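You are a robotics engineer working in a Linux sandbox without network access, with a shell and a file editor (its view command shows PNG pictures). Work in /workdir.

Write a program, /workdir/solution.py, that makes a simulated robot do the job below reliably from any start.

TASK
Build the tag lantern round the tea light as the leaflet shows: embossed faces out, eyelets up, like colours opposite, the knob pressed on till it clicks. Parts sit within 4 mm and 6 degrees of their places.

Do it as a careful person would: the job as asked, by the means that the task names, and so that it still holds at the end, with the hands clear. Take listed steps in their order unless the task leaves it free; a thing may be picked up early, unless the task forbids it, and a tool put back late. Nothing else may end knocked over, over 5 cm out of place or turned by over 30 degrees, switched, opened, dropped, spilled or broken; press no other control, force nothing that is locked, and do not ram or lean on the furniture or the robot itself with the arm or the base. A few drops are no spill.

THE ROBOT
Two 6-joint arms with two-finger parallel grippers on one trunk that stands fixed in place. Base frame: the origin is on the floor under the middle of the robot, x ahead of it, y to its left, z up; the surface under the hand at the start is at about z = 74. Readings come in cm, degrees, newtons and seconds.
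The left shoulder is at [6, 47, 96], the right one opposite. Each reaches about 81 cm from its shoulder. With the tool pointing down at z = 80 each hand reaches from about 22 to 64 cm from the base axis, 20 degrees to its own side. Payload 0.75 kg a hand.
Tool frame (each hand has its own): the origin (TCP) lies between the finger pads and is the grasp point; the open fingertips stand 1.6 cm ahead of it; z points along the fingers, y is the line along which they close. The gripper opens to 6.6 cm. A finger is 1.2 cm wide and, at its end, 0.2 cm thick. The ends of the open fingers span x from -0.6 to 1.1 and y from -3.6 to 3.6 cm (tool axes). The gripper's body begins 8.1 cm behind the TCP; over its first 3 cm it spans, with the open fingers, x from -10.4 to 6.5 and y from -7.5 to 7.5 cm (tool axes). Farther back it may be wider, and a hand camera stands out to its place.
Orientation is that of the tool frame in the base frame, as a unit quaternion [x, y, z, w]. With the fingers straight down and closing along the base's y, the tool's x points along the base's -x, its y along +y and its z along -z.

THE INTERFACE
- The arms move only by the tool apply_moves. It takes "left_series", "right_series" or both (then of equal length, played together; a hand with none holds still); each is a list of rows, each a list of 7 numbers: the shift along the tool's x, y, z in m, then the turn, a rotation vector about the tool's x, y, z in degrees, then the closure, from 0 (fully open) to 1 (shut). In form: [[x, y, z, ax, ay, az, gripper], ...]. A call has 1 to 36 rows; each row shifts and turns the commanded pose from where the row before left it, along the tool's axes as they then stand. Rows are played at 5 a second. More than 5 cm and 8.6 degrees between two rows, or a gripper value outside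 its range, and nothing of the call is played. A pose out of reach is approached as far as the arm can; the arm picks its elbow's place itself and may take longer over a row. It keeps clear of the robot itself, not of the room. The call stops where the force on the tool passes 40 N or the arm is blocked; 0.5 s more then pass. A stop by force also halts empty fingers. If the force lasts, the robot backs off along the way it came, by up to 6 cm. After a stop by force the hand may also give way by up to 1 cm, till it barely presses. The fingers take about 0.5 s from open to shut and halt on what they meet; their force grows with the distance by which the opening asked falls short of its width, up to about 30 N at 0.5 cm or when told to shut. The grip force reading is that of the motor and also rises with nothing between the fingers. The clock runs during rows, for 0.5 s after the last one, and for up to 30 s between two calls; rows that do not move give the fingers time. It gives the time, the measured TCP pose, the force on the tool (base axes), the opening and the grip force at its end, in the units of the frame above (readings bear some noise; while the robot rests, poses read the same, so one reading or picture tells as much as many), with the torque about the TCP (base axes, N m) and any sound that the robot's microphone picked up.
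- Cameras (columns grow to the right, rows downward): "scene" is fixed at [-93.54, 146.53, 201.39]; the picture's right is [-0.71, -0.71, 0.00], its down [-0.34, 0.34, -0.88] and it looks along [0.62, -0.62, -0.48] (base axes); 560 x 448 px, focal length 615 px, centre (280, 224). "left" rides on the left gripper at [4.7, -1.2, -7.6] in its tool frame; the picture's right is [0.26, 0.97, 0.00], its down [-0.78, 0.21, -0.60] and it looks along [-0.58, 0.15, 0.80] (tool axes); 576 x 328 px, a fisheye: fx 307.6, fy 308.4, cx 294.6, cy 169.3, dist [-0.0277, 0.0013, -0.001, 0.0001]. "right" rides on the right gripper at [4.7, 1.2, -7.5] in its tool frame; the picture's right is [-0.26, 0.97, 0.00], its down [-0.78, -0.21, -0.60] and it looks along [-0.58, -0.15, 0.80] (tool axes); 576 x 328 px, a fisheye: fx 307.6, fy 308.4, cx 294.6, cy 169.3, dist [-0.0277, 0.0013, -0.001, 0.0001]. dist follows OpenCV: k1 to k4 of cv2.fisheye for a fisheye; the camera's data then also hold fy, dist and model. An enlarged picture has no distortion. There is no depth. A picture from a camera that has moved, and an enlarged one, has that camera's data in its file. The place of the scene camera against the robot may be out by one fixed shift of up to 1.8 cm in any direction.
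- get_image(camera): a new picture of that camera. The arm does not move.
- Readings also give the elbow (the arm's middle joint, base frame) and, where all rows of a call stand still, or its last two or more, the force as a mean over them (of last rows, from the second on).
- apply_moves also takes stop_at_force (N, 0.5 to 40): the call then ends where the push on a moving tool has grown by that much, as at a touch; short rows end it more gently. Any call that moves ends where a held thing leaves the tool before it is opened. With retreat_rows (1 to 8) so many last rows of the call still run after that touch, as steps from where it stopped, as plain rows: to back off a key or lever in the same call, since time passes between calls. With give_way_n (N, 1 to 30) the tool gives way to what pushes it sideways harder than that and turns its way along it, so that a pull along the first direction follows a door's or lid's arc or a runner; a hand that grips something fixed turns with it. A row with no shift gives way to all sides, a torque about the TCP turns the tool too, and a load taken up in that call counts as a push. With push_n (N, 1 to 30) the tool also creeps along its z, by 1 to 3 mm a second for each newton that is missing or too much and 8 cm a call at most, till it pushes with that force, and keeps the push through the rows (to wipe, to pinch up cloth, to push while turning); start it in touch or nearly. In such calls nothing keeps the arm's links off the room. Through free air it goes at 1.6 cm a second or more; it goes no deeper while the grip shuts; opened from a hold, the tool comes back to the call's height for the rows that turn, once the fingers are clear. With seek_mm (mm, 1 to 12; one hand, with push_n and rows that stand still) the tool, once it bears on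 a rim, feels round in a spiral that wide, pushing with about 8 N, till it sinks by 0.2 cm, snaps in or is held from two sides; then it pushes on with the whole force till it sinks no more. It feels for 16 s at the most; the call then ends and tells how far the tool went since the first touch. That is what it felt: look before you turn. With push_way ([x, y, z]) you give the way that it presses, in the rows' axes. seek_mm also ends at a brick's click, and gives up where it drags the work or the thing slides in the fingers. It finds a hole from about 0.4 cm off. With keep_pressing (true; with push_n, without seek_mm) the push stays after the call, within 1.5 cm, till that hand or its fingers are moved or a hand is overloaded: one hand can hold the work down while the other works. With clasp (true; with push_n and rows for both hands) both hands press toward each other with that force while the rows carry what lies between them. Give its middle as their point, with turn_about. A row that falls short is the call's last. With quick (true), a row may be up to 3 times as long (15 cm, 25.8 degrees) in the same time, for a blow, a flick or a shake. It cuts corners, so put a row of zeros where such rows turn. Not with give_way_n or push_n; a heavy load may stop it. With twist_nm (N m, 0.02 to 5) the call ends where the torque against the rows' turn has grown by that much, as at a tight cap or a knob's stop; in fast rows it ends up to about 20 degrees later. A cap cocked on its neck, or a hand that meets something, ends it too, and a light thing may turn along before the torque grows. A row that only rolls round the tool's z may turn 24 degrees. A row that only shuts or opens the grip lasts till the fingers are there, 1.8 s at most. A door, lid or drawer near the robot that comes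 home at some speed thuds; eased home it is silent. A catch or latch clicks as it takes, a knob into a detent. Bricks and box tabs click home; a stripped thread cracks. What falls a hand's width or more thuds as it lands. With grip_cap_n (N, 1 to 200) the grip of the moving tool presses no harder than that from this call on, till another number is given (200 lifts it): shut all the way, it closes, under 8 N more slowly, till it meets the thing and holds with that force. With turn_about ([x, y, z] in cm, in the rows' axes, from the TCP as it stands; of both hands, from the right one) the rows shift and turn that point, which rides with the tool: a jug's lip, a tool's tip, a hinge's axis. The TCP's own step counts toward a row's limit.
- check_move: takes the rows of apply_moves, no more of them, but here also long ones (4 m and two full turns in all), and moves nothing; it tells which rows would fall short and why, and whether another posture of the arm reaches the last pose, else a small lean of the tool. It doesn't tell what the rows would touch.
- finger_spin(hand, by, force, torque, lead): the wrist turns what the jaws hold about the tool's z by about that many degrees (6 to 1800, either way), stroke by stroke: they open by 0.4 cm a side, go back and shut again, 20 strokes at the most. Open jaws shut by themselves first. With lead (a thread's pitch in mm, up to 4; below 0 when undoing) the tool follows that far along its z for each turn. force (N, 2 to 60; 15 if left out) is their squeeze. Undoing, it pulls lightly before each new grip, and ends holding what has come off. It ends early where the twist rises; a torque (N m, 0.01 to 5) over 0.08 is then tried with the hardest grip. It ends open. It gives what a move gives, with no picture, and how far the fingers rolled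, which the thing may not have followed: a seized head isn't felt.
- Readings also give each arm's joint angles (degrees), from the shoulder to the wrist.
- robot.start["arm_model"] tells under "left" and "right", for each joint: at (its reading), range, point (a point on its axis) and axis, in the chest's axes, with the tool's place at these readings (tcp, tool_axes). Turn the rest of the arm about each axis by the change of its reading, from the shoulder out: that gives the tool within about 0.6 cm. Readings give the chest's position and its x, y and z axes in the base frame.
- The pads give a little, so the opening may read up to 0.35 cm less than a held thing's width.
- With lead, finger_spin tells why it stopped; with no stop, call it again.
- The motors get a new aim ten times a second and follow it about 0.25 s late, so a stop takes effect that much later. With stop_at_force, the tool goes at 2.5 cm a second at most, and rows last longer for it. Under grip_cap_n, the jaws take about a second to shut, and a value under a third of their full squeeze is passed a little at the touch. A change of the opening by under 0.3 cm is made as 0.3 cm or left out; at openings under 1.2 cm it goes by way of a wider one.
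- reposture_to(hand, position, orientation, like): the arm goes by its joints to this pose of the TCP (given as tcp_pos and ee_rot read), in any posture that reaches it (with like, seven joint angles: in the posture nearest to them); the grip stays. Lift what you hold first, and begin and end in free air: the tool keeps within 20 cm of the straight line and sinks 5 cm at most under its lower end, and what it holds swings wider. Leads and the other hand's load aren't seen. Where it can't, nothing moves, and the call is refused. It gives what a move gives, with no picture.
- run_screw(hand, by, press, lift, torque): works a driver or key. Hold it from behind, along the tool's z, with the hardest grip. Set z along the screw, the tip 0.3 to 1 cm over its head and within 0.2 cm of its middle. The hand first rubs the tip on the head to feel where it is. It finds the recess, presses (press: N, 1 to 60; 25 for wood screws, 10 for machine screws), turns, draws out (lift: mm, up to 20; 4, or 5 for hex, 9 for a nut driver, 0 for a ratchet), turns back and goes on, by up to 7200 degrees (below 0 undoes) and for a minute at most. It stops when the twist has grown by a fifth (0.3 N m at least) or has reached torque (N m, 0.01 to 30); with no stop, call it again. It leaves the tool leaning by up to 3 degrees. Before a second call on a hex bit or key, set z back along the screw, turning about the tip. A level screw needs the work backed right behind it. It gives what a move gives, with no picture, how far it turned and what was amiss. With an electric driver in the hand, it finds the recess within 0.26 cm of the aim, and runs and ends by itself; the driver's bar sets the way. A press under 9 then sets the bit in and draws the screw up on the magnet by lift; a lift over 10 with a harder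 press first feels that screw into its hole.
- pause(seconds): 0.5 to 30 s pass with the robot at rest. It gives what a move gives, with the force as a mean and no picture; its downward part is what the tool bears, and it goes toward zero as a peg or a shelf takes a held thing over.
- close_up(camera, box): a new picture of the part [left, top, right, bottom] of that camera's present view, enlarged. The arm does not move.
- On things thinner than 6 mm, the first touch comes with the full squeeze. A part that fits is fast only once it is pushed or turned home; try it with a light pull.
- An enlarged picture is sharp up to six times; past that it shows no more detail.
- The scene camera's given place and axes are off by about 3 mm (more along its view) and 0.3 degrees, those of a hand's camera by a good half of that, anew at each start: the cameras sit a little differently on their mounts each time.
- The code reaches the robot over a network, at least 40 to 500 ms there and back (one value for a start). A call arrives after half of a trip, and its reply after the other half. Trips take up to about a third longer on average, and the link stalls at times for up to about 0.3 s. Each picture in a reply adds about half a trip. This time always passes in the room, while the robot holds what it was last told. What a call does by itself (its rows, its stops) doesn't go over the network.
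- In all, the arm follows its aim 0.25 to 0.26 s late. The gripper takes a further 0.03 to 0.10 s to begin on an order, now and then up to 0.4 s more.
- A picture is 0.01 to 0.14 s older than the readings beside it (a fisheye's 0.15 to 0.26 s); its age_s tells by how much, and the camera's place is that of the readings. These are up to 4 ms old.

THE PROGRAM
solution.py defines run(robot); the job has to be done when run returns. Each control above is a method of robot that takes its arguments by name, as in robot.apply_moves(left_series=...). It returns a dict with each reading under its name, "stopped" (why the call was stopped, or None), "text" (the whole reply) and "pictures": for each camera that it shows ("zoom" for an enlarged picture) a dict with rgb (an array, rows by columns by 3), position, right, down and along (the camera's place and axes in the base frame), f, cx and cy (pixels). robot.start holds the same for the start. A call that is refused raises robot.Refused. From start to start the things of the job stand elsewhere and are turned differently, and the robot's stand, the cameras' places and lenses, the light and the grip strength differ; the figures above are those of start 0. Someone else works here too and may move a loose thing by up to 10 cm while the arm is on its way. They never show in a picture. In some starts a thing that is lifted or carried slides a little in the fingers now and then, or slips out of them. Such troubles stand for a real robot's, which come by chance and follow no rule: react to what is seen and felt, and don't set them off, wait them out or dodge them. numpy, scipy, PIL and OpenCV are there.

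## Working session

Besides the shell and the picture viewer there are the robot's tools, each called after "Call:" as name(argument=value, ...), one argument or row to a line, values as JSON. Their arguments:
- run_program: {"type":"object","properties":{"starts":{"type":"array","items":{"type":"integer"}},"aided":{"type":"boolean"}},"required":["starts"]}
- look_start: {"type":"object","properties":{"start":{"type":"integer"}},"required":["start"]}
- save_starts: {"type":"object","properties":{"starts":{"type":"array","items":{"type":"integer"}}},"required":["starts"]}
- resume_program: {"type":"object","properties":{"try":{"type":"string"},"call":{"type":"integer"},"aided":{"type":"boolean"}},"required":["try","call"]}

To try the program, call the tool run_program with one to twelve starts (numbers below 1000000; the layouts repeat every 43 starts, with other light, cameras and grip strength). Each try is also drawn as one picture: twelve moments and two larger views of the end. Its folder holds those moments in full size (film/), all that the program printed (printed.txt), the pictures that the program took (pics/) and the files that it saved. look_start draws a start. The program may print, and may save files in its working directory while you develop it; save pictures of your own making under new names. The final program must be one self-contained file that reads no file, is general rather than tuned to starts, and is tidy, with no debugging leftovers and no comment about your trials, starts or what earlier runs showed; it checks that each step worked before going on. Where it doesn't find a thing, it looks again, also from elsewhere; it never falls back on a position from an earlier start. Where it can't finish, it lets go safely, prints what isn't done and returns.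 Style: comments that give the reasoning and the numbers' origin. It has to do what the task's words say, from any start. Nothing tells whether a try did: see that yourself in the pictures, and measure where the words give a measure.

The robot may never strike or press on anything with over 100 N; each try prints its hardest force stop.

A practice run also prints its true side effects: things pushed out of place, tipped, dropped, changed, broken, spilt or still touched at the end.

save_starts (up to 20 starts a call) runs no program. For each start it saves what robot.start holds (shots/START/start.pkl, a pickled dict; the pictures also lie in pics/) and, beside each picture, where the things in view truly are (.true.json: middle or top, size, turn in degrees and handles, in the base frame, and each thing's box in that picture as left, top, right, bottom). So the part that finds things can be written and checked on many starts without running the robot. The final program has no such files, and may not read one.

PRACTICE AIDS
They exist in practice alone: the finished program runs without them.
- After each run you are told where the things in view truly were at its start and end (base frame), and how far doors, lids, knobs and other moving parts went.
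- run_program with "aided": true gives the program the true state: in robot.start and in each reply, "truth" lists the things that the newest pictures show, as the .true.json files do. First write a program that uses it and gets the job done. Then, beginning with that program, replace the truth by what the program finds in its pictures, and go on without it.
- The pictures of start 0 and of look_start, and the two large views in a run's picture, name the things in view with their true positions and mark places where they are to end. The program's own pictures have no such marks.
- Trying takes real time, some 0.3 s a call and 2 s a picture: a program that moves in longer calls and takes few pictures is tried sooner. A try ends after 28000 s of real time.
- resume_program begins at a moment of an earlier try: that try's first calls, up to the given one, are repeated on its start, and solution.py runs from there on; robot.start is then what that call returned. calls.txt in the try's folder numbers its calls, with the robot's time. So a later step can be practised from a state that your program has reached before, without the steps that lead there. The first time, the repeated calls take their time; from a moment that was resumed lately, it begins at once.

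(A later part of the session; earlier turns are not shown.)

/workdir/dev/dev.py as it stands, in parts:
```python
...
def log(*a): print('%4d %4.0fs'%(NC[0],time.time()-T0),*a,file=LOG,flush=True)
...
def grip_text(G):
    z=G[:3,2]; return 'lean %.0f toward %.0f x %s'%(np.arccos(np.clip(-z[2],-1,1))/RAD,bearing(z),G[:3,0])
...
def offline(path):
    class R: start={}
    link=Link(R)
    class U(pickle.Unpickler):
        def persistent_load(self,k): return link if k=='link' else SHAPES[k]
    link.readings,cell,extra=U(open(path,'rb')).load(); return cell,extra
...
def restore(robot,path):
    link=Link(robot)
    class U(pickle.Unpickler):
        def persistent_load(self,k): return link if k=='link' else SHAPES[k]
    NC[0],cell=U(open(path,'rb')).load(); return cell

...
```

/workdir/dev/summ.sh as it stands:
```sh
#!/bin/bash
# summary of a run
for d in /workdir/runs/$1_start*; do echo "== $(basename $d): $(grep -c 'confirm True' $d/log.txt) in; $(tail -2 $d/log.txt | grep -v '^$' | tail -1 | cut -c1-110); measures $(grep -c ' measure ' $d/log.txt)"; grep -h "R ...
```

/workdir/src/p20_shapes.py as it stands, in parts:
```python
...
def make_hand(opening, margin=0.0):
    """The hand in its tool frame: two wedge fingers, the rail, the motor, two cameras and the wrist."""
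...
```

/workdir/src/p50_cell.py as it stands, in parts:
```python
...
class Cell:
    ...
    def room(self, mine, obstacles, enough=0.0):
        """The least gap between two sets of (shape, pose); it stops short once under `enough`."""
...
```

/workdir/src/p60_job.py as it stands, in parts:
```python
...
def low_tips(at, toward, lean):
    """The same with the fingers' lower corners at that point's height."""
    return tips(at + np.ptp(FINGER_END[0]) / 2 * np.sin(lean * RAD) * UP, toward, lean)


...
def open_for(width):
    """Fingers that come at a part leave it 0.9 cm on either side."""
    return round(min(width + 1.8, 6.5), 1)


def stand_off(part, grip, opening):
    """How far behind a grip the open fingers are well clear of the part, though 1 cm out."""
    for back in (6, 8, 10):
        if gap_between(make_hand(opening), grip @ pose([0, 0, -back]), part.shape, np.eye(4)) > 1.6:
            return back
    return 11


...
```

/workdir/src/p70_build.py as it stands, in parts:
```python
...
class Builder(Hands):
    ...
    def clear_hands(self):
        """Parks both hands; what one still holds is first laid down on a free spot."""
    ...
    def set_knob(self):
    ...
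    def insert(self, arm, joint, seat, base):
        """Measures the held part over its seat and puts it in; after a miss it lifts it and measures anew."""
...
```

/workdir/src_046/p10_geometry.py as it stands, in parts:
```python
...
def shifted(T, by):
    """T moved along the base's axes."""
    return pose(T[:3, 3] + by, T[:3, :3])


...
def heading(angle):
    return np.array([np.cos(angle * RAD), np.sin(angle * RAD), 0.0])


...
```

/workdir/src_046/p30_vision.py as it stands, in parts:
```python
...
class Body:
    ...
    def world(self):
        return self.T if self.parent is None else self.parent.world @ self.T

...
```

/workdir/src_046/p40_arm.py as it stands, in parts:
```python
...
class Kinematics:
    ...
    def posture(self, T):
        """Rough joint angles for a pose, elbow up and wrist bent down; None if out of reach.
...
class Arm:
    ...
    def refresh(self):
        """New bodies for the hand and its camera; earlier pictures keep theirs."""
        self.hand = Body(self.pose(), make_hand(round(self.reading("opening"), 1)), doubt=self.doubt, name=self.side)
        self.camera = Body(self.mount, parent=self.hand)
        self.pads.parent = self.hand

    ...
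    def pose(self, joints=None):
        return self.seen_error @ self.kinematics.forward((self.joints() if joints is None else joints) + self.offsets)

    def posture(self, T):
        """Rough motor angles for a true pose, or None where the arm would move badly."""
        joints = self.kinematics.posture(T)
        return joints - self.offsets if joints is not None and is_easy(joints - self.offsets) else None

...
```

```bash
cd /workdir; cut -c1-200 runs/049_start399/log.txt; cut -c1-260 runs/049_start399/moves.txt | head -8;  cat > solution.py <<'E'
import sys; sys.path.insert(0,'/workdir/dev')
from dev import *
def run(robot):
    try:
        c=restore(robot,'/workdir/runs/048_start417/cp_12.pkl'); c.laid=[]
        for a in (c.left,c.right): a.refresh()
        c.set_knob(); c.clear_hands(); log('ALL DONE')
    except Exception: log(traceback.format_exc())
E
grep "^655 \|^654 \|^65[0-3] " runs/048_start417/moves.txt | cut -c1-60; sed -n '650,657p' runs/048_start417/calls.txt
```

```text
 110   77s !! RECOVER tea light Trouble('x') []
 110   77s == checkpoint rec110
 112   79s !! travel the right arm was held up on its way (it would have met the other arm or a joint's limit)
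 116   86s   touchy line miss [-0.04  0.05  0.24 -0.34 -0.06  0.25] F [-0.2, 0.8, -2.7]
 116   86s plan left tea light pick lean 24 toward -56 x [-0.09  0.93 -0.36] seat lean 16 toward -55 x [-0.46  0.85 -0.27] [35.1  -6.02 75.7 ] tilt 0 q [ 62.  42.  73.  -2.  41. -15.] [61. 51. 63. -0.
 122   95s   side 0.96 foot at [35.16 -6.11 75.1 ] yaw 99 tilt 0.0 | err [0.16 0.09 0.  ] yaw -0 true tilt 0
 124   97s   measure rel [0.09 0.05 1.16] [ 0.9 -0.8  0.2] own/side 0.59/120 0.78/110 sup [0.93, 0.68] pads [-0.18  0.06 -0.13] [ 0.8  1.4 -0.3] tops []
 127  100s   side 0.98 foot at [35.19 -6.12 75.1 ] yaw 99 tilt 0.0 | err [0.19 0.08 0.  ] yaw -0 true tilt 0
 129  101s   measure rel [-0.03 -0.24  0.67] [-9.7 -0.3 -0.4] own/side 0.43/124 0.74/114 sup [0.97, 0.58] pads [-0.21  0.07 -0.11] [ 0.5  1.9 -0.1] tops []
 132  103s   settled [-0.11  0.44 -0.48] mm
 133  105s   touchy line miss [ 0.1   0.07  0.32 -0.01 -0.18  0.11] F [-4.7, 9.8, 4.7]
 137  108s   side 0.96 foot at [35.29 -6.06 75.1 ] yaw 99 tilt 0.0 | err [0.29 0.04 0.  ] yaw 1 true tilt 0
 139  109s confirm True [ 0.05 -0.01  0.08] [ 0.5  0.4 -0.1] [  0.81 198.  ] tea light at [35.35 -6.09 77.58] yaw -1 tilt 0.6 | err [0.25 0.01 0.08] yaw -40 true tilt 0
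 139  110s == checkpoint 02
 139  110s ALL DONE
111 apply_moves right 36 {} t 227.5 [22.28, -0.23, 91.0] q [82.2, 35.5, 0.0, 71.5, -29.7, 82.2, 110.9] F [0.3, 0.3, 2.1] op 4.24 STOP it would have met the other arm or a joint's limit ['right hand out of reach, approached as far as the arm can: row 1 (row 1: 
112 apply_moves right 1 {} t 228.3 [22.29, -0.24, 90.98] q [82.2, 35.5, 0.0, 71.5, -29.7, 82.2, 110.9] F [-0.6, 0.1, 1.1] op 4.24  []
113 apply_moves right 2 {} t 229.3 [20.09, 1.67, 90.73] q [84.9, 39.5, 0.0, 64.8, -29.0, 86.1, 111.4] F [0.0, -9.7, -0.1] op 4.24  []
114 apply_moves right 36 {} t 237.3 [34.91, -34.71, 119.53] q [25.0, -1.3, 0.0, 64.9, -3.5, 118.5, 12.9] F [6.2, 2.6, 5.3] op 4.24  []
115 apply_moves right 30 {} t 243.9 [31.75, -40.45, 104.74] q [13.3, -17.2, 0.0, 110.5, 1.4, 87.3, -4.4] F [4.8, 0.4, 2.5] op 4.24  []
116 apply_moves left 5 {} t 245.4 [34.66, -5.55, 82.95] q [61.8, 42.5, 0.0, 73.0, -1.9, 40.6, -14.9] F [-0.2, 0.8, -2.7] op 3.64  []
117 apply_moves right 3 {} t 246.7 [31.61, -40.17, 104.78] q [14.2, -17.4, 0.0, 110.6, 0.9, 87.3, -3.9] F [5.0, 0.5, 1.0] op 4.24  []
118 apply_moves left 6 {} t 248.4 [34.73, -5.99, 81.91] q [61.5, 48.4, 0.0, 61.9, 0.1, 52.9, 4.4] F [-3.7, 8.8, 1.2] op 3.64  []
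650 apply_moves right 2 {} t 995.3 [35.43, -5.39, 91.85] q [
651 apply_moves right 6 {} t 997.1 [35.51, -5.35, 96.89] q [
650 995.3 s apply_moves
651 997.1 s apply_moves
652 997.2 s close_up
653 997.4 s close_up
654 997.9 s close_up
655 998.0 s close_up
656 1005.8 s apply_moves
657 1007.6 s apply_moves
```

Call:
resume_program(
  try="048_start417",
  call=655,
  aided=true,
)

```text
start 417: the program ran to its end; ended at 1234 s after 148 calls; force stops 0; side effects: none; picture: runs/050_start417/film.png
truly, at the start (base frame, cm): lantern foot middle [47.4, -0.1, 75.1], turned 140.0 degrees; battery tea light middle [46.4, 14.7, 76.6], turned 146.0 degrees; grooved post middle [56.6, 35.4, 81.5], turned -91.0 degrees; grooved post middle [56.4, 29.4, 81.5], turned -91.0 degrees; grooved post middle [56.3, 23.4, 81.5], turned -91.0 degrees; grooved post middle [56.1, 17.4, 81.5], turned -91.0 degrees; pink pierced tag middle [47.8, -20.3, 80.2], turned -86.0 degrees; teal pierced tag middle [48.5, -31.3, 80.2], turned -86.0 degrees; pink pierced tag middle [54.5, -30.9, 80.2], turned -86.0 degrees; teal pierced tag middle [53.8, -19.9, 80.2], turned -86.0 degrees; lantern top frame middle [42.4, 28.6, 76.1], turned 90.0 degrees; copper roof middle [30.3, -34.3, 77.2], turned 47.0 degrees; roof knob middle [47.6, -43.4, 75.1], turned 46.0 degrees; lantern tag board middle [44.1, -26.0, 75.5], turned -86.0 degrees
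truly, at the end (base frame, cm): lantern foot middle [35.0, -5.5, 75.1], turned 101.0 degrees; battery tea light middle [35.1, -5.6, 77.5], turned 120.0 degrees; grooved post middle [31.3, -3.0, 81.3], turned -169.0 degrees; grooved post middle [37.5, -1.7, 81.3], turned -168.0 degrees; grooved post middle [32.5, -9.2, 81.3], turned -169.0 degrees; grooved post middle [38.8, -8.0, 81.3], turned -169.0 degrees; teal pierced tag middle [35.7, -8.6, 81.6], turned 11.0 degrees; pink pierced tag middle [31.9, -6.1, 81.6], turned -79.0 degrees; teal pierced tag middle [34.4, -2.4, 81.6], turned -169.0 degrees; lantern top frame middle [35.1, -5.5, 87.7], turned 101.0 degrees; copper roof middle [35.1, -5.5, 90.0], turned 11.0 degrees; roof knob middle [35.1, -5.5, 92.9], turned 163.0 degrees; lantern tag board middle [44.0, -26.0, 75.5], turned -86.0 degrees; lantern post board middle [47.7, 26.7, 75.1], turned -91.0 degrees
```

```bash
cd /workdir; grep "plan\|inspect\|set down\|confirm\|DONE" runs/050_start417/log.txt | cut -c1-200; grep -o "heard.*" runs/050_start417/moves.txt | cut -c1-100; cp dev/full.py solution.py; cat src/p00_head.py src/p80_run.py
```

```text
 669  437s inspect True [  0.81 144.  ] knob at [ 47.27 -43.96  75.45] yaw 3 tilt 125.8 | err [-0.33 -0.56  0.35] yaw -43 true tilt 125
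 669  437s plan NONE knob
 669  437s plan NONE knob
 669  439s plan right knob pick lean 16 toward -86 x [-0.07  0.96 -0.27] seat lean 20 toward 150 x [-0.81  0.47  0.34] [ 46.11 -44.    75.  ] tilt 90 q [ 13.  33. 104. -23.  47. 115.] [ 0. 41. 91.  9.
 683  450s set down knob at [ 46.24 -43.91  75.21] yaw 61 tilt 90.0 | err [-0.16 -0.41  0.21] yaw -2 true tilt 91 F [0.9, 0.1, 11.4]
 690  459s inspect True [  0.81 118.  ] knob at [ 46.2 -44.   75.2] yaw 61 tilt 90.3 | err [-0.2 -0.5  0.2] yaw 0 true tilt 90
 690  459s plan NONE knob
 690  459s plan NONE knob
 690  461s plan right knob pick lean 30 toward -29 x [ 0.75 -0.42  0.5 ] seat lean 50 toward -60 x [-0.32  0.56 -0.77] [ 49.11 -44.    75.22] tilt 10 q [ 17.  26. 128. -80.  21. -58.] [ 27.  40. 109. 
 706  476s set down knob at [ 48.97 -44.07  75.29] yaw -60 tilt 9.8 | err [-0.13 -0.37  0.09] yaw -35 true tilt 10 F [-6.0, -1.6, 7.6]
 714  486s inspect True [ 0.9 97. ] knob at [ 48.82 -43.99  75.19] yaw 2 tilt 0.2 | err [-0.18 -0.49  0.09] yaw 28 true tilt 0
 714  486s plan right knob pick lean 0 toward 32 x [-0.85 -0.53 -0.  ] seat lean 0 toward -1 x [-0.76 -0.66 -0.  ] [35.52 -5.8  92.89] tilt 0 q [  5.  34. 100.  -1.  46. -25.] [55. 33. 64. -1. 83. 16.
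 781  553s confirm True [ 0.02 -0.01  0.13] [-0.3 -0.2  1.5] [  0.94 188.  ] knob at [35.77 -5.78 93.04] yaw 12 tilt 0.6 | err [ 0.67 -0.28  0.04] yaw 29 true tilt 0
 803  578s ALL DONE
heard: snap']
"""Builds the tag lantern round the tea light, in the leaflet's order: foot, tea light, four posts,
two pink tags, two teal tags, frame, roof, knob.

The fits are tight (0.6 mm for a tag) and the arms are soft, with readings that are some millimetres
and degrees off. So nothing rests on a reading alone: edge models of the parts are laid on enlarged
pictures, one hand carries a part while the other watches it, and only the last millimetres are gone
blind. The left hand sets tea light, posts and frame; the right hand sets tags, roof and knob.

Sizes of parts, boards and hands are measured from pictures, unless the robot's data give them.
"""


def run(robot):
    builder = Builder(robot)
    try:
        builder.build()
        print("The lantern is built.")
    except Exception as trouble:  # whatever it is, the hands must still let go and come clear
        print(f"Stopped: {trouble}. Not done: {', '.join(builder.undone())}.")
    builder.clear_hands()
```

Call:
run_program(
  starts=[430,431,433,435,436,438,440,442,443,451,458,460],
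  aided=true,
)

```text
start 430: the program ran to its end; ended at 1139 s after 717 calls; force stops 0; side effects: none; picture: runs/051_start430/film.png
truly, at the start (base frame, cm): lantern foot middle [44.9, -7.2, 75.1], turned 161.0 degrees; battery tea light middle [33.1, 18.2, 76.6], turned -55.0 degrees; grooved post middle [55.2, 28.2, 81.5], turned -96.0 degrees; grooved post middle [54.5, 22.2, 81.5], turned -96.0 degrees; grooved post middle [53.9, 16.3, 81.5], turned -96.0 degrees; grooved post middle [53.2, 10.3, 81.5], turned -96.0 degrees; pink pierced tag middle [49.0, -28.0, 80.2], turned -90.0 degrees; teal pierced tag middle [49.0, -39.0, 80.2], turned -90.0 degrees; pink pierced tag middle [55.0, -39.0, 80.2], turned -90.0 degrees; teal pierced tag middle [55.0, -28.0, 80.2], turned -90.0 degrees; lantern top frame middle [44.8, 21.8, 75.8], turned 118.0 degrees; copper roof middle [41.0, -21.5, 77.4], turned 120.0 degrees; roof knob middle [52.1, -34.2, 75.9], turned -27.0 degrees; lantern tag board middle [45.0, -33.5, 75.5], turned -90.0 degrees; lantern post board middle [45.8, 20.2, 75.1], turned -96.0 degrees
truly, at the end (base frame, cm): lantern foot middle [35.9, -5.4, 75.1], turned -168.0 degrees; battery tea light middle [35.9, -5.5, 77.5], turned 5.0 degrees; grooved post middle [32.2, -3.0, 81.3], turned -168.0 degrees; grooved post middle [38.4, -1.6, 81.3], turned -168.0 degrees; grooved post middle [33.5, -9.2, 81.3], turned -168.0 degrees; grooved post middle [39.7, -7.8, 81.3], turned -168.0 degrees; teal pierced tag middle [36.7, -8.5, 81.6], turned 12.0 degrees; pink pierced tag middle [32.9, -6.1, 81.6], turned -78.0 degrees; teal pierced tag middle [35.3, -2.3, 81.6], turned -168.0 degrees; lantern top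 frame middle [36.0, -5.4, 87.7], turned 102.0 degrees; copper roof middle [36.0, -5.4, 90.0], turned 102.0 degrees; roof knob middle [36.0, -5.4, 92.9], turned 14.0 degrees; lantern tag board middle [44.7, -33.5, 75.5], turned -90.0 degrees; lantern post board middle [45.5, 20.1, 75.1], turned -96.0 degrees

start 431: the program ran to its end; ended at 1143 s after 647 calls; force stops 0; side effects: none; picture: runs/051_start431/film.png
truly, at the start (base frame, cm): lantern foot middle [50.5, 1.0, 75.1], turned -37.0 degrees; battery tea light middle [51.9, 12.1, 76.3], turned 124.0 degrees; grooved post middle [63.2, 34.3, 81.5], turned -96.0 degrees; grooved post middle [62.6, 28.4, 81.5], turned -96.0 degrees; grooved post middle [62.0, 22.4, 81.5], turned -96.0 degrees; grooved post middle [61.5, 16.4, 81.5], turned -96.0 degrees; pink pierced tag middle [54.0, -23.0, 80.2], turned -90.0 degrees; teal pierced tag middle [54.0, -34.0, 80.2], turned -90.0 degrees; pink pierced tag middle [60.0, -34.0, 80.2], turned -90.0 degrees; teal pierced tag middle [60.0, -23.0, 80.2], turned -90.0 degrees; lantern top frame middle [48.7, 34.2, 76.1], turned 45.0 degrees; copper roof middle [47.6, -16.9, 77.5], turned -84.0 degrees; roof knob middle [47.5, -43.1, 75.1], turned 136.0 degrees; lantern tag board middle [50.0, -28.5, 75.5], turned -90.0 degrees
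truly, at the end (base frame, cm): lantern foot middle [37.2, -6.7, 75.1], turned -80.0 degrees; grooved post middle [33.5, -4.1, 81.3], turned -170.0 degrees; grooved post middle [39.7, -3.0, 81.3], turned -169.0 degrees; grooved post middle [34.7, -10.4, 81.3], turned -169.0 degrees; grooved post middle [40.9, -9.2, 81.3], turned -170.0 degrees; pink pierced tag middle [40.3, -6.2, 81.6], turned 101.0 degrees; teal pierced tag middle [37.8, -9.8, 81.6], turned 10.0 degrees; pink pierced tag middle [34.1, -7.3, 81.6], turned -79.0 degrees; teal pierced tag middle [36.7, -3.5, 81.6], turned -169.0 degrees; lantern top frame middle [64.5, -4.1, 74.5], turned -124.0 degrees; copper roof middle [47.5, -16.9, 77.5], turned -84.0 degrees; lantern post board middle [53.7, 26.2, 75.1], turned -96.0 degrees; lantern leaflet middle [82.7, -2.0, 87.3], turned -93.0 degrees; lantern tag board middle [49.8, -28.5, 75.5], turned -90.0 degrees; blue album tag middle [66.8, 26.5, 52.7], turned -90.0 degrees; album tag board middle [73.0, 26.5, 51.8], turned -90.0 degrees
frame: the frame has slipped out of the fingers; trying again
frame: the frame is nowhere to be seen; trying again
frame: no grip on the frame is free and within reach; trying again
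frame: no grip on the frame is free and within reach; trying again
frame: no grip on the frame is free and within reach; trying again
frame: no grip on the frame is free and within reach; trying again
frame: no grip on the frame is free and within reach; trying again
frame: no grip on the frame is free and within reach; trying again
frame: no grip on the frame is free and within reach; trying again
frame: no grip on the frame is free and within reach; trying again
frame: no grip on the frame is free and within reach; trying again
frame: no grip on the frame is free and within reach; trying again

start 433: the program ran to its end; ended at 1085 s after 705 calls; force stops 0; side effects: none; picture: runs/051_start433/film.png
truly, at the start (base frame, cm): lantern foot middle [49.8, -6.7, 75.1], turned 95.0 degrees; battery tea light middle [48.3, 18.5, 76.6], turned 117.0 degrees; grooved post middle [54.1, 34.1, 81.5], turned -76.0 degrees; grooved post middle [55.5, 28.3, 81.5], turned -76.0 degrees; grooved post middle [56.9, 22.5, 81.5], turned -76.0 degrees; grooved post middle [58.3, 16.6, 81.5], turned -76.0 degrees; pink pierced tag middle [48.8, -22.1, 80.2], turned -88.0 degrees; teal pierced tag middle [49.2, -33.1, 80.2], turned -88.0 degrees; pink pierced tag middle [55.2, -32.9, 80.2], turned -88.0 degrees; teal pierced tag middle [54.8, -21.9, 80.2], turned -88.0 degrees; lantern top frame middle [38.5, 35.4, 75.4], turned -70.0 degrees; copper roof middle [30.8, -33.3, 77.2], turned -139.0 degrees; roof knob middle [40.9, -31.8, 75.9], turned -100.0 degrees; lantern tag board middle [45.0, -27.7, 75.5], turned -88.0 degrees; lantern post board middle [48.0, 23.4, 75.1], turned -76.0 degrees
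truly, at the end (base frame, cm): lantern foot middle [35.2, -5.3, 75.1], turned 100.0 degrees; grooved post middle [31.6, -2.7, 81.3], turned -170.0 degrees; grooved post middle [37.8, -1.6, 81.3], turned -170.0 degrees; grooved post middle [32.7, -8.9, 81.3], turned -170.0 degrees; grooved post middle [38.9, -7.9, 81.3], turned -170.0 degrees; teal pierced tag middle [35.8, -8.4, 81.6], turned 10.0 degrees; pink pierced tag middle [32.1, -5.8, 81.6], turned -80.0 degrees; teal pierced tag middle [34.7, -2.2, 81.6], turned -170.0 degrees; lantern top frame middle [35.2, -5.3, 87.7], turned 10.0 degrees; copper roof middle [35.2, -5.4, 90.0], turned -80.0 degrees; roof knob middle [35.2, -5.4, 92.9], turned -64.0 degrees; lantern tag board middle [44.9, -27.7, 75.5], turned -88.0 degrees; lantern post board middle [47.3, 23.3, 75.1], turned -76.0 degrees

start 435: the program ran to its end; ended at 1077 s after 699 calls; force stops 0; side effects: none; picture: runs/051_start435/film.png
truly, at the start (base frame, cm): lantern foot middle [55.5, -6.5, 75.1], turned 133.0 degrees; battery tea light middle [50.5, 10.0, 76.6], turned -52.0 degrees; grooved post middle [60.8, 28.2, 81.5], turned -89.0 degrees; grooved post middle [60.9, 22.2, 81.5], turned -89.0 degrees; grooved post middle [60.9, 16.2, 81.5], turned -89.0 degrees; grooved post middle [61.0, 10.2, 81.5], turned -89.0 degrees; pink pierced tag middle [54.3, -25.6, 80.2], turned -88.0 degrees; teal pierced tag middle [54.7, -36.6, 80.2], turned -88.0 degrees; pink pierced tag middle [60.7, -36.4, 80.2], turned -88.0 degrees; teal pierced tag middle [60.3, -25.4, 80.2], turned -88.0 degrees; lantern top frame middle [49.1, 28.1, 76.0], turned 152.0 degrees; copper roof middle [37.0, -41.5, 77.3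], turned -67.0 degrees; roof knob middle [46.4, -35.5, 75.9], turned 127.0 degrees; lantern tag board middle [50.5, -31.3, 75.5], turned -88.0 degrees
truly, at the end (base frame, cm): lantern foot middle [37.7, -7.1, 75.1], turned 100.0 degrees; battery tea light middle [37.7, -7.2, 77.5], turned -24.0 degrees; grooved post middle [34.1, -4.5, 81.3], turned -171.0 degrees; grooved post middle [40.3, -3.5, 81.3], turned -170.0 degrees; grooved post middle [35.1, -10.8, 81.3], turned -170.0 degrees; grooved post middle [41.4, -9.7, 81.3], turned -170.0 degrees; teal pierced tag middle [38.3, -10.3, 81.6], turned 10.0 degrees; pink pierced tag middle [34.7, -7.6, 81.6], turned -81.0 degrees; teal pierced tag middle [37.2, -4.1, 81.6], turned -170.0 degrees; lantern top frame middle [37.7, -7.1, 87.7], turned 100.0 degrees; copper roof middle [37.8, -7.2, 90.0], turned -80.0 degrees; roof knob middle [37.8, -7.2, 92.9], turned 165.0 degrees; lantern tag board middle [50.3, -31.3, 75.5], turned -88.0 degrees; lantern post board middle [52.0, 19.2, 75.1], turned -89.0 degrees

start 436: the program ran to its end; ended at 1180 s after 816 calls; force stops 0; side effects: none; picture: runs/051_start436/film.png
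truly, at the start (base frame, cm): lantern foot middle [44.2, -3.4, 75.1], turned -58.0 degrees; battery tea light middle [39.1, 11.1, 76.6], turned 27.0 degrees; grooved post middle [53.5, 30.5, 81.5], turned -90.0 degrees; grooved post middle [53.5, 24.5, 81.5], turned -90.0 degrees; grooved post middle [53.5, 18.5, 81.5], turned -90.0 degrees; grooved post middle [53.5, 12.5, 81.5], turned -90.0 degrees; pink pierced tag middle [47.4, -24.8, 80.2], turned -87.0 degrees; teal pierced tag middle [47.9, -35.8, 80.2], turned -87.0 degrees; pink pierced tag middle [53.9, -35.5, 80.2], turned -87.0 degrees; teal pierced tag middle [53.4, -24.5, 80.2], turned -87.0 degrees; lantern top frame middle [44.8, 25.7, 76.0], turned -20.0 degrees; copper roof middle [37.2, -26.3, 77.6], turned -87.0 degrees; roof knob middle [51.8, -47.2, 75.1], turned -139.0 degrees; lantern tag board middle [43.7, -30.5, 75.5], turned -87.0 degrees; lantern post board middle [45.0, 21.5, 75.1], turned -90.0 degrees
truly, at the end (base frame, cm): lantern foot middle [35.0, -5.6, 75.1], turned -79.0 degrees; grooved post middle [31.4, -3.0, 81.3], turned -169.0 degrees; grooved post middle [37.6, -1.9, 81.3], turned -169.0 degrees; grooved post middle [32.5, -9.3, 81.3], turned -169.0 degrees; grooved post middle [38.8, -8.0, 81.3], turned -169.0 degrees; teal pierced tag middle [35.7, -8.6, 81.6], turned 11.0 degrees; pink pierced tag middle [31.9, -6.2, 81.6], turned -79.0 degrees; teal pierced tag middle [34.5, -2.5, 81.6], turned -169.0 degrees; lantern top frame middle [35.1, -5.5, 87.7], turned 11.0 degrees; copper roof middle [35.1, -5.5, 90.0], turned 11.0 degrees; roof knob middle [35.1, -5.5, 92.9], turned 170.0 degrees; lantern tag board middle [43.4, -30.6, 75.5], turned -87.0 degrees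; lantern post board middle [44.6, 21.4, 75.1], turned -90.0 degrees

start 438: the program ran to its end; ended at 1183 s after 781 calls; force stops 0; side effects: none; picture: runs/051_start438/film.png
truly, at the start (base frame, cm): lantern foot middle [42.7, -2.7, 75.1], turned -85.0 degrees; battery tea light middle [57.3, 16.8, 76.6], turned -106.0 degrees; grooved post middle [53.0, 32.0, 81.5], turned -90.0 degrees; grooved post middle [52.9, 26.0, 81.5], turned -90.0 degrees; grooved post middle [52.9, 20.0, 81.5], turned -90.0 degrees; grooved post middle [52.8, 14.0, 81.5], turned -90.0 degrees; pink pierced tag middle [49.7, -22.6, 80.2], turned -90.0 degrees; teal pierced tag middle [49.6, -33.6, 80.2], turned -90.0 degrees; pink pierced tag middle [55.6, -33.6, 80.2], turned -90.0 degrees; teal pierced tag middle [55.7, -22.6, 80.2], turned -90.0 degrees; lantern top frame middle [40.8, 32.3, 76.1], turned -109.0 degrees; copper roof middle [34.1, -16.4, 77.4], turned -83.0 degrees; roof knob middle [46.2, -32.1, 75.9], turned -11.0 degrees; lantern tag board middle [45.6, -28.0, 75.5], turned -90.0 degrees
truly, at the end (base frame, cm): lantern foot middle [35.1, -4.7, 75.1], turned -80.0 degrees; grooved post middle [31.4, -2.1, 81.3], turned -170.0 degrees; grooved post middle [37.6, -1.0, 81.3], turned -170.0 degrees; grooved post middle [32.5, -8.4, 81.3], turned -80.0 degrees; grooved post middle [38.8, -7.2, 81.3], turned -169.0 degrees; teal pierced tag middle [34.6, -1.6, 81.6], turned -169.0 degrees; pink pierced tag middle [32.0, -5.3, 81.6], turned -79.0 degrees; teal pierced tag middle [35.7, -7.8, 81.6], turned 10.0 degrees; lantern top frame middle [35.1, -4.7, 87.7], turned 10.0 degrees; copper roof middle [35.1, -4.7, 90.0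], turned -80.0 degrees; roof knob middle [35.1, -4.7, 92.9], turned 28.0 degrees; lantern tag board middle [45.2, -28.1, 75.5], turned -90.0 degrees; lantern post board middle [44.2, 23.1, 75.1], turned -90.0 degrees

start 440: the program ran to its end; ended at 1175 s after 786 calls; force stops 0; side effects: none; picture: runs/051_start440/film.png
truly, at the start (base frame, cm): lantern foot middle [38.7, -4.3, 75.1], turned 88.0 degrees; battery tea light middle [45.4, 23.1, 76.6], turned 59.0 degrees; grooved post middle [56.0, 34.8, 81.5], turned -86.0 degrees; grooved post middle [56.4, 28.8, 81.5], turned -86.0 degrees; grooved post middle [56.8, 22.9, 81.5], turned -86.0 degrees; grooved post middle [57.2, 16.9, 81.5], turned -86.0 degrees; pink pierced tag middle [49.0, -23.0, 80.2], turned -90.0 degrees; teal pierced tag middle [49.0, -34.0, 80.2], turned -90.0 degrees; pink pierced tag middle [55.0, -34.0, 80.2], turned -90.0 degrees; teal pierced tag middle [55.0, -23.0, 80.2], turned -90.0 degrees; lantern top frame middle [42.3, 37.7, 75.6], turned -155.0 degrees; copper roof middle [33.8, -32.2, 77.5], turned -159.0 degrees; roof knob middle [42.0, -48.1, 75.0], turned -7.0 degrees; lantern tag board middle [45.0, -28.5, 75.5], turned -90.0 degrees; lantern post board middle [48.1, 25.3, 75.1], turned -86.0 degrees; lantern leaflet middle [76.7, -5.0, 87.3], turned -92.0 degrees
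truly, at the end (base frame, cm): lantern foot middle [35.9, -6.1, 75.1], turned 102.0 degrees; grooved post middle [32.2, -3.6, 81.3], turned -168.0 degrees; grooved post middle [38.4, -2.3, 81.3], turned -168.0 degrees; grooved post middle [33.5, -9.8, 81.3], turned -168.0 degrees; grooved post middle [39.7, -8.5, 81.3], turned -168.0 degrees; teal pierced tag middle [36.6, -9.2, 81.6], turned 12.0 degrees; pink pierced tag middle [32.8, -6.8, 81.6], turned -78.0 degrees; teal pierced tag middle [35.3, -3.0, 81.6], turned -168.0 degrees; lantern top frame middle [36.0, -6.1, 87.7], turned 102.0 degrees; copper roof middle [36.0, -6.2, 90.0], turned -168.0 degrees; roof knob middle [36.0, -6.2, 92.9], turned -128.0 degrees; lantern tag board middle [44.6, -28.5, 75.5], turned -90.0 degrees; lantern post board middle [47.6, 25.2, 75.1], turned -86.0 degrees

start 442: the program ran to its end; ended at 1198 s after 739 calls; force stops 0; side effects: none; picture: runs/051_start442/film.png
truly, at the start (base frame, cm): lantern foot middle [43.4, -0.3, 75.1], turned 150.0 degrees; battery tea light middle [54.1, 40.7, 76.3], turned 133.0 degrees; grooved post middle [53.5, 35.5, 81.5], turned -90.0 degrees; grooved post middle [53.5, 29.5, 81.5], turned -90.0 degrees; grooved post middle [53.5, 23.5, 81.5], turned -90.0 degrees; grooved post middle [53.5, 17.5, 81.5], turned -90.0 degrees; pink pierced tag middle [48.3, -20.1, 80.2], turned -85.0 degrees; teal pierced tag middle [49.1, -31.1, 80.2], turned -85.0 degrees; pink pierced tag middle [55.1, -30.6, 80.2], turned -85.0 degrees; teal pierced tag middle [54.2, -19.6, 80.2], turned -85.0 degrees; lantern top frame middle [42.4, 36.7, 75.8], turned 17.0 degrees; copper roof middle [32.0, -22.0, 77.4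], turned -107.0 degrees; roof knob middle [46.3, -35.7, 75.9], turned 43.0 degrees; lantern tag board middle [44.7, -25.9, 75.5], turned -85.0 degrees; inking leaflet middle [68.1, 91.0, 85.3], turned -90.0 degrees
truly, at the end (base frame, cm): lantern foot middle [34.8, -5.6, 75.1], turned -172.0 degrees; battery tea light middle [34.9, -5.7, 77.5], turned 87.0 degrees; grooved post middle [31.2, -2.9, 81.3], turned -173.0 degrees; grooved post middle [37.5, -2.0, 81.3], turned -171.0 degrees; grooved post middle [32.2, -9.2, 81.3], turned -172.0 degrees; grooved post middle [38.4, -8.2, 81.3], turned -172.0 degrees; teal pierced tag middle [35.3, -8.8, 81.6], turned 8.0 degrees; pink pierced tag middle [31.7, -6.0, 81.6], turned -82.0 degrees; teal pierced tag middle [34.4, -2.4, 81.6], turned -171.0 degrees; lantern top frame middle [34.9, -5.6, 87.7], turned 8.0 degrees; copper roof middle [35.0, -5.6, 90.0], turned -82.0 degrees; roof knob middle [35.0, -5.6, 92.9], turned 83.0 degrees; lantern post board middle [44.8, 26.6, 75.1], turned -90.0 degrees; lantern tag board middle [44.3, -26.0, 75.5], turned -86.0 degrees

start 443: the program ran to its end; ended at 1328 s after 853 calls; force stops 0; side effects: none; picture: runs/051_start443/film.png
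truly, at the start (base frame, cm): lantern foot middle [51.8, -7.7, 75.1], turned 50.0 degrees; battery tea light middle [30.7, 28.4, 76.4], turned 61.0 degrees; grooved post middle [53.0, 26.4, 81.5], turned -91.0 degrees; grooved post middle [52.9, 20.4, 81.5], turned -91.0 degrees; grooved post middle [52.8, 14.4, 81.5], turned -91.0 degrees; grooved post middle [52.7, 8.4, 81.5], turned -91.0 degrees; pink pierced tag middle [48.4, -27.7, 80.2], turned -91.0 degrees; teal pierced tag middle [48.3, -38.7, 80.2], turned -91.0 degrees; pink pierced tag middle [54.3, -38.8, 80.2], turned -91.0 degrees; teal pierced tag middle [54.4, -27.8, 80.2], turned -91.0 degrees; lantern top frame middle [43.3, 28.0, 75.9], turned 51.0 degrees; copper roof middle [32.8, -32.6, 77.5], turned 88.0 degrees; roof knob middle [40.2, -41.3, 75.9], turned 143.0 degrees; lantern post board middle [44.3, 17.5, 75.1], turned -91.0 degrees; lantern tag board middle [44.4, -33.2, 75.5], turned -91.0 degrees
truly, at the end (base frame, cm): lantern foot middle [35.4, -6.7, 75.1], turned 10.0 degrees; battery tea light middle [35.4, -6.8, 77.5], turned 132.0 degrees; grooved post middle [31.7, -4.2, 81.3], turned -170.0 degrees; grooved post middle [38.0, -3.0, 81.3], turned -170.0 degrees; grooved post middle [32.9, -10.4, 81.3], turned -170.0 degrees; grooved post middle [39.1, -9.2, 81.3], turned -170.0 degrees; teal pierced tag middle [36.0, -9.8, 81.6], turned 11.0 degrees; pink pierced tag middle [32.4, -7.3, 81.6], turned -80.0 degrees; teal pierced tag middle [34.9, -3.5, 81.6], turned -170.0 degrees; lantern top frame middle [35.5, -6.7, 87.7], turned 100.0 degrees; copper roof middle [35.5, -6.8, 90.0], turned 99.0 degrees; roof knob middle [35.5, -6.8, 92.9], turned -176.0 degrees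; lantern tag board middle [44.2, -33.2, 75.5], turned -91.0 degrees; lantern post board middle [44.1, 17.5, 75.1], turned -91.0 degrees
foot: the foot isn't where it should be; looking again

start 451: the program ran to its end; ended at 1296 s after 801 calls; force stops 0; side effects: none; picture: runs/051_start451/film.png
truly, at the start (base frame, cm): lantern foot middle [45.7, -6.9, 75.1], turned 159.0 degrees; battery tea light middle [45.9, 23.5, 76.6], turned -82.0 degrees; grooved post middle [54.9, 34.9, 81.5], turned -86.0 degrees; grooved post middle [55.3, 28.9, 81.5], turned -86.0 degrees; grooved post middle [55.8, 22.9, 81.5], turned -86.0 degrees; grooved post middle [56.2, 16.9, 81.5], turned -86.0 degrees; pink pierced tag middle [49.0, -23.0, 80.2], turned -90.0 degrees; teal pierced tag middle [49.0, -34.0, 80.2], turned -90.0 degrees; pink pierced tag middle [55.0, -34.0, 80.2], turned -90.0 degrees; teal pierced tag middle [55.0, -23.0, 80.2], turned -90.0 degrees; lantern top frame middle [40.6, 34.8, 76.1], turned -21.0 degrees; copper roof middle [31.5, -42.8, 77.1], turned 80.0 degrees; roof knob middle [39.7, -30.8, 75.9], turned -98.0 degrees; lantern tag board middle [45.0, -28.5, 75.5], turned -90.0 degrees; lantern post board middle [47.1, 25.3, 75.1], turned -86.0 degrees; lantern leaflet middle [74.1, 6.6, 87.3], turned -88.0 degrees
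truly, at the end (base frame, cm): lantern foot middle [35.0, -6.9, 75.1], turned -171.0 degrees; grooved post middle [31.4, -4.3, 81.3], turned -171.0 degrees; grooved post middle [37.6, -3.2, 81.3], turned -171.0 degrees; grooved post middle [32.4, -10.5, 81.3], turned -171.0 degrees; grooved post middle [38.7, -9.5, 81.3], turned -171.0 degrees; pink pierced tag middle [35.5, -10.0, 81.6], turned 9.0 degrees; pink pierced tag middle [34.5, -3.8, 81.6], turned -170.0 degrees; teal pierced tag middle [32.0, -7.4, 81.6], turned -81.0 degrees; lantern top frame middle [35.0, -6.9, 87.7], turned -81.0 degrees; copper roof middle [35.1, -6.9, 90.0], turned 99.0 degrees; roof knob middle [35.1, -6.9, 92.9], turned -86.0 degrees; lantern tag board middle [44.9, -28.5, 75.5], turned -90.0 degrees; lantern post board middle [46.3, 25.4, 75.1], turned -86.0 degrees

start 458: the program ran to its end; ended at 1424 s after 822 calls; force stops 0; side effects: none; picture: runs/051_start458/film.png
truly, at the start (base frame, cm): lantern foot middle [48.1, 2.7, 75.1], turned 140.0 degrees; battery tea light middle [44.3, 21.6, 76.6], turned -73.0 degrees; grooved post middle [53.5, 35.5, 81.5], turned -90.0 degrees; grooved post middle [53.5, 29.5, 81.5], turned -90.0 degrees; grooved post middle [53.5, 23.5, 81.5], turned -90.0 degrees; grooved post middle [53.5, 17.5, 81.5], turned -90.0 degrees; pink pierced tag middle [46.1, -20.8, 80.2], turned -79.0 degrees; teal pierced tag middle [48.2, -31.6, 80.2], turned -79.0 degrees; pink pierced tag middle [54.1, -30.5, 80.2], turned -79.0 degrees; teal pierced tag middle [52.0, -19.7, 80.2], turned -79.0 degrees; lantern top frame middle [42.6, 32.1, 76.1], turned 59.0 degrees; copper roof middle [35.7, -14.6, 77.4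], turned 137.0 degrees; lantern tag board middle [43.2, -26.9, 75.5], turned -79.0 degrees; lantern post board middle [45.0, 26.5, 75.1], turned -90.0 degrees
truly, at the end (base frame, cm): lantern foot middle [35.1, -6.9, 75.1], turned 98.0 degrees; grooved post middle [31.5, -4.2, 81.3], turned -82.0 degrees; grooved post middle [37.8, -3.3, 81.3], turned -171.0 degrees; grooved post middle [32.4, -10.4, 81.3], turned -172.0 degrees; grooved post middle [38.7, -9.6, 81.3], turned -172.0 degrees; teal pierced tag middle [35.5, -9.9, 81.6], turned 8.0 degrees; pink pierced tag middle [31.9, -7.3, 81.6], turned -82.0 degrees; teal pierced tag middle [34.6, -3.8, 81.6], turned -172.0 degrees; lantern top frame middle [35.1, -6.9, 87.7], turned -82.0 degrees; copper roof middle [35.2, -6.9, 90.0], turned 8.0 degrees; roof knob middle [35.2, -6.9, 92.9], turned -36.0 degrees; lantern post board middle [44.7, 26.5, 75.1], turned -90.0 degrees; lantern tag board middle [43.1, -26.9, 75.5], turned -80.0 degrees
roof: the roof has slipped out of the fingers; trying again
knob: the knob isn't where it should be; trying again

start 460: the program ran to its end; ended at 1406 s after 738 calls; force stops 0; side effects: none; picture: runs/051_start460/film.png
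truly, at the start (base frame, cm): lantern foot middle [47.4, -0.1, 75.1], turned 140.0 degrees; battery tea light middle [46.4, 14.7, 76.6], turned 146.0 degrees; grooved post middle [56.6, 35.4, 81.5], turned -91.0 degrees; grooved post middle [56.4, 29.4, 81.5], turned -91.0 degrees; grooved post middle [56.3, 23.4, 81.5], turned -91.0 degrees; grooved post middle [56.1, 17.4, 81.5], turned -91.0 degrees; pink pierced tag middle [47.8, -20.3, 80.2], turned -86.0 degrees; teal pierced tag middle [48.5, -31.3, 80.2], turned -86.0 degrees; pink pierced tag middle [54.5, -30.9, 80.2], turned -86.0 degrees; teal pierced tag middle [53.8, -19.9, 80.2], turned -86.0 degrees; lantern top frame middle [42.4, 28.6, 76.1], turned 90.0 degrees; copper roof middle [30.3, -34.3, 77.2], turned 47.0 degrees; roof knob middle [47.6, -43.4, 75.1], turned 46.0 degrees; lantern tag board middle [44.1, -26.0, 75.5], turned -86.0 degrees; inking leaflet middle [68.1, 91.0, 85.3], turned -90.0 degrees; lantern leaflet middle [75.4, -2.1, 87.3], turned -85.0 degrees
truly, at the end (base frame, cm): lantern foot middle [34.9, -5.3, 75.1], turned 101.0 degrees; grooved post middle [31.2, -2.8, 81.3], turned -169.0 degrees; grooved post middle [37.4, -1.6, 81.3], turned -169.0 degrees; grooved post middle [32.4, -9.0, 81.3], turned -169.0 degrees; grooved post middle [38.6, -7.8, 81.3], turned -169.0 degrees; teal pierced tag middle [35.5, -8.4, 81.6], turned 11.0 degrees; pink pierced tag middle [31.8, -5.8, 81.6], turned -80.0 degrees; teal pierced tag middle [34.3, -2.2, 81.6], turned -169.0 degrees; lantern top frame middle [34.9, -5.3, 87.7], turned 101.0 degrees; copper roof middle [35.0, -5.3, 90.0], turned 101.0 degrees; roof knob middle [35.0, -5.3, 92.9], turned 163.0 degrees; lantern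 tag board middle [43.7, -26.1, 75.5], turned -87.0 degrees; lantern post board middle [47.5, 26.6, 75.1], turned -92.0 degrees
```

```bash
cd /workdir; sed -n '/checkpoint 10/,$p' runs/051_start431/log.txt | grep -v "^  *File\|examine\|inspect False" | cut -c1-200 | head -24; grep -B4 -A1 "left the tool" runs/051_start431/moves.txt | cut -c1-330; grep -h "left the tool" runs/0[34][0-9]_*/moves.txt runs/05*/moves.txt | cut -c1-100 | head -30; dev/summ.sh 051 | grep "RECOVER\|==" | grep -v "no grip" | cut -c1-150
```

```text
 507  674s == checkpoint 10
 507  674s plan left frame pick lean 15 toward 45 x [-0.69 -0.68 -0.26] seat lean 15 toward -80 x [-0.17  0.95 -0.26] [37.31 -6.58 87.2 ] tilt 0 q [ 24.  37.  93. -19.  48.  82.] [ 61.  48.  48.   5. 
 514  682s   at grip [  0.93 480.  ] frame at [49.13 34.04 76.09] yaw 44 tilt 0.3 | err [ 0.53 -0.16 -0.01] yaw -1 true tilt 0
 515  683s   settled [-0.75 -0.15 -0.66] mm
 516  684s took [  0.94 480.  ] open 2.19 F [-6.1, 3.6, 0.4] frame at [49.12 34.02 76.09] yaw 44 tilt 0.5 | err [ 0.62 -0.18 -0.01] yaw -1 true tilt 0
 517  684s   touchy line miss [-0.39  0.1  -1.14  0.47  1.4  -0.07] F [-0.8, 0.0, -3.6]
 519  688s !! travel the frame has slipped out of the fingers
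 519  688s !! RECOVER frame Slipped('the frame has slipped out of the fingers') ['keep_trying:235', '<lambda>:223', 'place:260', 'insert:358', 'travel:114', 'follow:236', 'play:214']
 519  688s == checkpoint rec519
 519  688s    support [0. 0.]
 613  809s !! RECOVER frame Trouble('the frame is nowhere to be seen') ['keep_trying:231', 'recover:303', 'find:258']
 613  809s == checkpoint rec613
 629  829s inspect True [  0.99 520.  ] frame at [64.66 -4.29 74.39] yaw 55 tilt 0.3 | err [ 0.16 -0.19 -0.11] yaw -1 true tilt 0
 629  829s plan NONE frame
 629  829s plan NONE frame
 629  830s plan NONE frame
 629  830s plan NONE frame
 629  830s !! RECOVER frame Trouble('no grip on the frame is free and within reach') ['keep_trying:235', '<lambda>:223', 'place:252', 'make_way:281', 'lay_anew:250']
 629  830s == checkpoint rec629
 631  831s plan NONE frame
 631  831s plan NONE frame
 631  831s plan NONE frame
 631  831s plan NONE frame
 631  831s !! RECOVER frame Trouble('no grip on the frame is free and within reach') ['keep_trying:235', '<lambda>:223', 'place:252', 'make_way:281', 'lay_anew:250']
515 apply_moves left 2 {} t 860.7 [50.98, 32.33, 77.53] q [23.8, 37.3, 0.0, 92.9, -18.8, 47.7, 81.6] F [-4.9, 3.4, 1.5] op 4.12  []
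516 apply_moves left 2 {} t 862.0 [51.05, 32.33, 77.59] q [23.8, 37.3, 0.0, 92.7, -18.8, 47.9, 81.7] F [-6.1, 3.6, 0.4] op 2.19  []
517 apply_moves left 5 {} t 863.7 [50.65, 32.41, 79.45] q [23.8, 35.2, 0.0, 92.3, -17.5, 51.7, 79.8] F [-0.8, 0.0, -3.6] op 2.19  []
518 apply_moves left 2 {} t 864.7 [50.3, 32.52, 79.52] q [23.8, 35.1, 0.0, 92.1, -17.0, 52.9, 79.1] F [-1.9, 1.0, -2.8] op 2.19  []
519 apply_moves left 36 {} t 871.0 [35.86, -5.56, 96.72] q [59.2, 50.7, 0.0, 28.0, 3.7, 89.7, -13.1] F [4.0, -6.8, 2.0] op 0.0 STOP stopped in row 26 (left hand): the held thing left the tool; the commanded pose is now the measured one ['heard: thud', 'stopped in row 26 (left hand): the held thing left the tool; the commanded po
520 pause right 0 {'seconds': 3} t 874.7 [31.12, -39.4, 105.03] q [14.1, -18.0, 0.0, 110.7, 3.6, 87.8, -6.6] F [1.3, 0.7, 0.6] op 1.38  []
674 apply_moves left 2 {} t 1060.1 [43.36, 27.84, 79.84] q [15.3, 25.9, 0.0, 113.6, 43.2, 38.9, -88.
774 apply_moves right 5 {} t 1240.4 [32.2, -26.59, 82.54] q [38.1, 13.5, 0.0, 121.7, -0.5, 46.9, 39.
67 apply_moves right 5 {} t 149.1 [34.22, -15.25, 82.46] q [49.0, 26.0, 0.0, 100.6, -1.5, 53.6, -27.
742 apply_moves right 5 {} t 1222.2 [33.8, -35.79, 82.21] q [23.7, 9.5, 0.0, 128.9, -3.8, 43.9, 21.3
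714 apply_moves left 34 {} t 1171.1 [37.07, 0.34, 92.14] q [60.9, 42.9, 0.0, 51.7, -13.0, 82.1, 77.1
623 apply_moves left 5 {} t 955.6 [38.87, 36.77, 79.84] q [16.8, 21.1, 0.0, 116.6, 1.1, 48.6, 132.8]
598 apply_moves right 5 {} t 938.5 [30.69, -33.93, 82.24] q [35.4, 0.9, 0.0, 143.6, -24.5, 26.3, 46.
589 apply_moves left 5 {} t 906.2 [33.46, -7.57, 90.28] q [63.0, 49.5, 0.0, 42.9, 0.9, 74.8, -19.8] 
519 apply_moves left 36 {} t 871.0 [35.86, -5.56, 96.72] q [59.2, 50.7, 0.0, 28.0, 3.7, 89.7, -13.1]
658 apply_moves right 32 {} t 1126.5 [42.3, -22.75, 94.59] q [32.7, 19.6, 0.0, 85.4, 2.3, 77.9, 30.8
== 051_start430: 12 in;  717  935s ALL DONE; measures 34
== 051_start431: 9 in; load.Trouble: the frame could not be put in its place; measures 26
 519  688s !! RECOVER frame Slipped('the frame has slipped out of the fingers') ['keep_trying:235', '<lambda>:223', 'place:260', '
 613  809s !! RECOVER frame Trouble('the frame is nowhere to be seen') ['keep_trying:231', 'recover:303', 'find:258']
== 051_start433: 12 in;  705  883s ALL DONE; measures 32
== 051_start435: 12 in;  699  913s ALL DONE; measures 34
== 051_start436: 12 in;  816 1015s ALL DONE; measures 44
== 051_start438: 12 in;  781  958s ALL DONE; measures 36
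== 051_start440: 12 in;  786  966s ALL DONE; measures 38
== 051_start442: 12 in;  739  968s ALL DONE; measures 36
== 051_start443: 12 in;  853 1029s ALL DONE; measures 42
== 051_start451: 12 in;  801 1038s ALL DONE; measures 42
== 051_start458: 12 in;  822 1044s ALL DONE; measures 36
 658  866s !! RECOVER roof Slipped('the roof has slipped out of the fingers') ['keep_trying:235', '<lambda>:223', 'place:260', 'in
 738  960s !! RECOVER knob Lost("the knob isn't where it should be") ['keep_trying:235', '<lambda>:223', 'place:258', 'take:178']
== 051_start460: 12 in;  738 1038s ALL DONE; measures 34
```

```bash
cd /workdir/dev; cat > t12.py <<'E'
from dev import *
SAVE[0]=False
c,_=offline('/workdir/runs/051_start431/fail_629_plan.pkl')
part=c.frame
def fg(leans):
    for side, lean, way in itertools.product(range(0, 360, 90), leans, (90, -90)):
        middle = 3.35 * heading(side) + heading(side + way) * lean / 60 + 0.25 * UP
        yield abs(lean - 15) / 50, low_tips(middle, side + way, lean), 2.3
for arm in (c.left,c.right):
    obstacles=c.obstacles(arm,[part])
    for cost,grip,width in fg((30,40,50,60)):
        T=part.world@grip; op=open_for(width)
        st=[(T,op),(shifted(T,4*UP),2.3),(T@pose([0,0,-stand_off(part,grip,op)]),op)]
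        q=[arm.posture(S) for S,_ in st]
        if all(x is not None for x in q): print(arm.side,grip_text(T),T[:3,3],[round(float(c.room([(make_hand(o),S)],obstacles,-9)),1) for S,o in st],q[0].round())
E
python t12.py; rm -f log.txt moves.txt; sed -n '/checkpoint rec519/,/rec613/p' ../runs/051_start431/log.txt | grep examine | cut -c1-70 | tr '\n' ';'
```

```text
right lean 60 toward 56 x [-0.29 -0.41 -0.86] [61.78 -2.57 75.65] [0.1, 3.1, 0.5] [  32.   67.   56.   96.   20. -106.]
 534  707s   examine frame [31.5 -2.5] share 0.30; 537  711s   examine frame [38.  0.] share 0.18; 540  716s   examine frame [ 43.5 -24.5] share 0.29; 553  733s   examine frame [ 43. -23.] share 0.38; 556  736s   examine frame [33.5  0.5] share 0.31; 559  740s   examine frame [ 46.5 -10. ] share 0.22; 571  756s   examine frame [32.  -9.5] share 0.22; 574  760s   examine frame [ 47.  -61.5] share 0.11; 577  764s   examine frame [ 58.5 -62. ] share 0.07; 589  779s   examine frame [46.  -8.5] share 0.12; 592  783s   examine frame [ 48.5 -42. ] share 0.16; 595  786s   examine frame [ 55.5 -22. ] share 0.28; 607  801s   examine frame [ 48.5 -61. ] share 0.16; 610  806s   examine frame [ 39.5 -13.5] share 0.27; 613  809s   examine frame [ 34.5 -12. ] share 0.37;
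```

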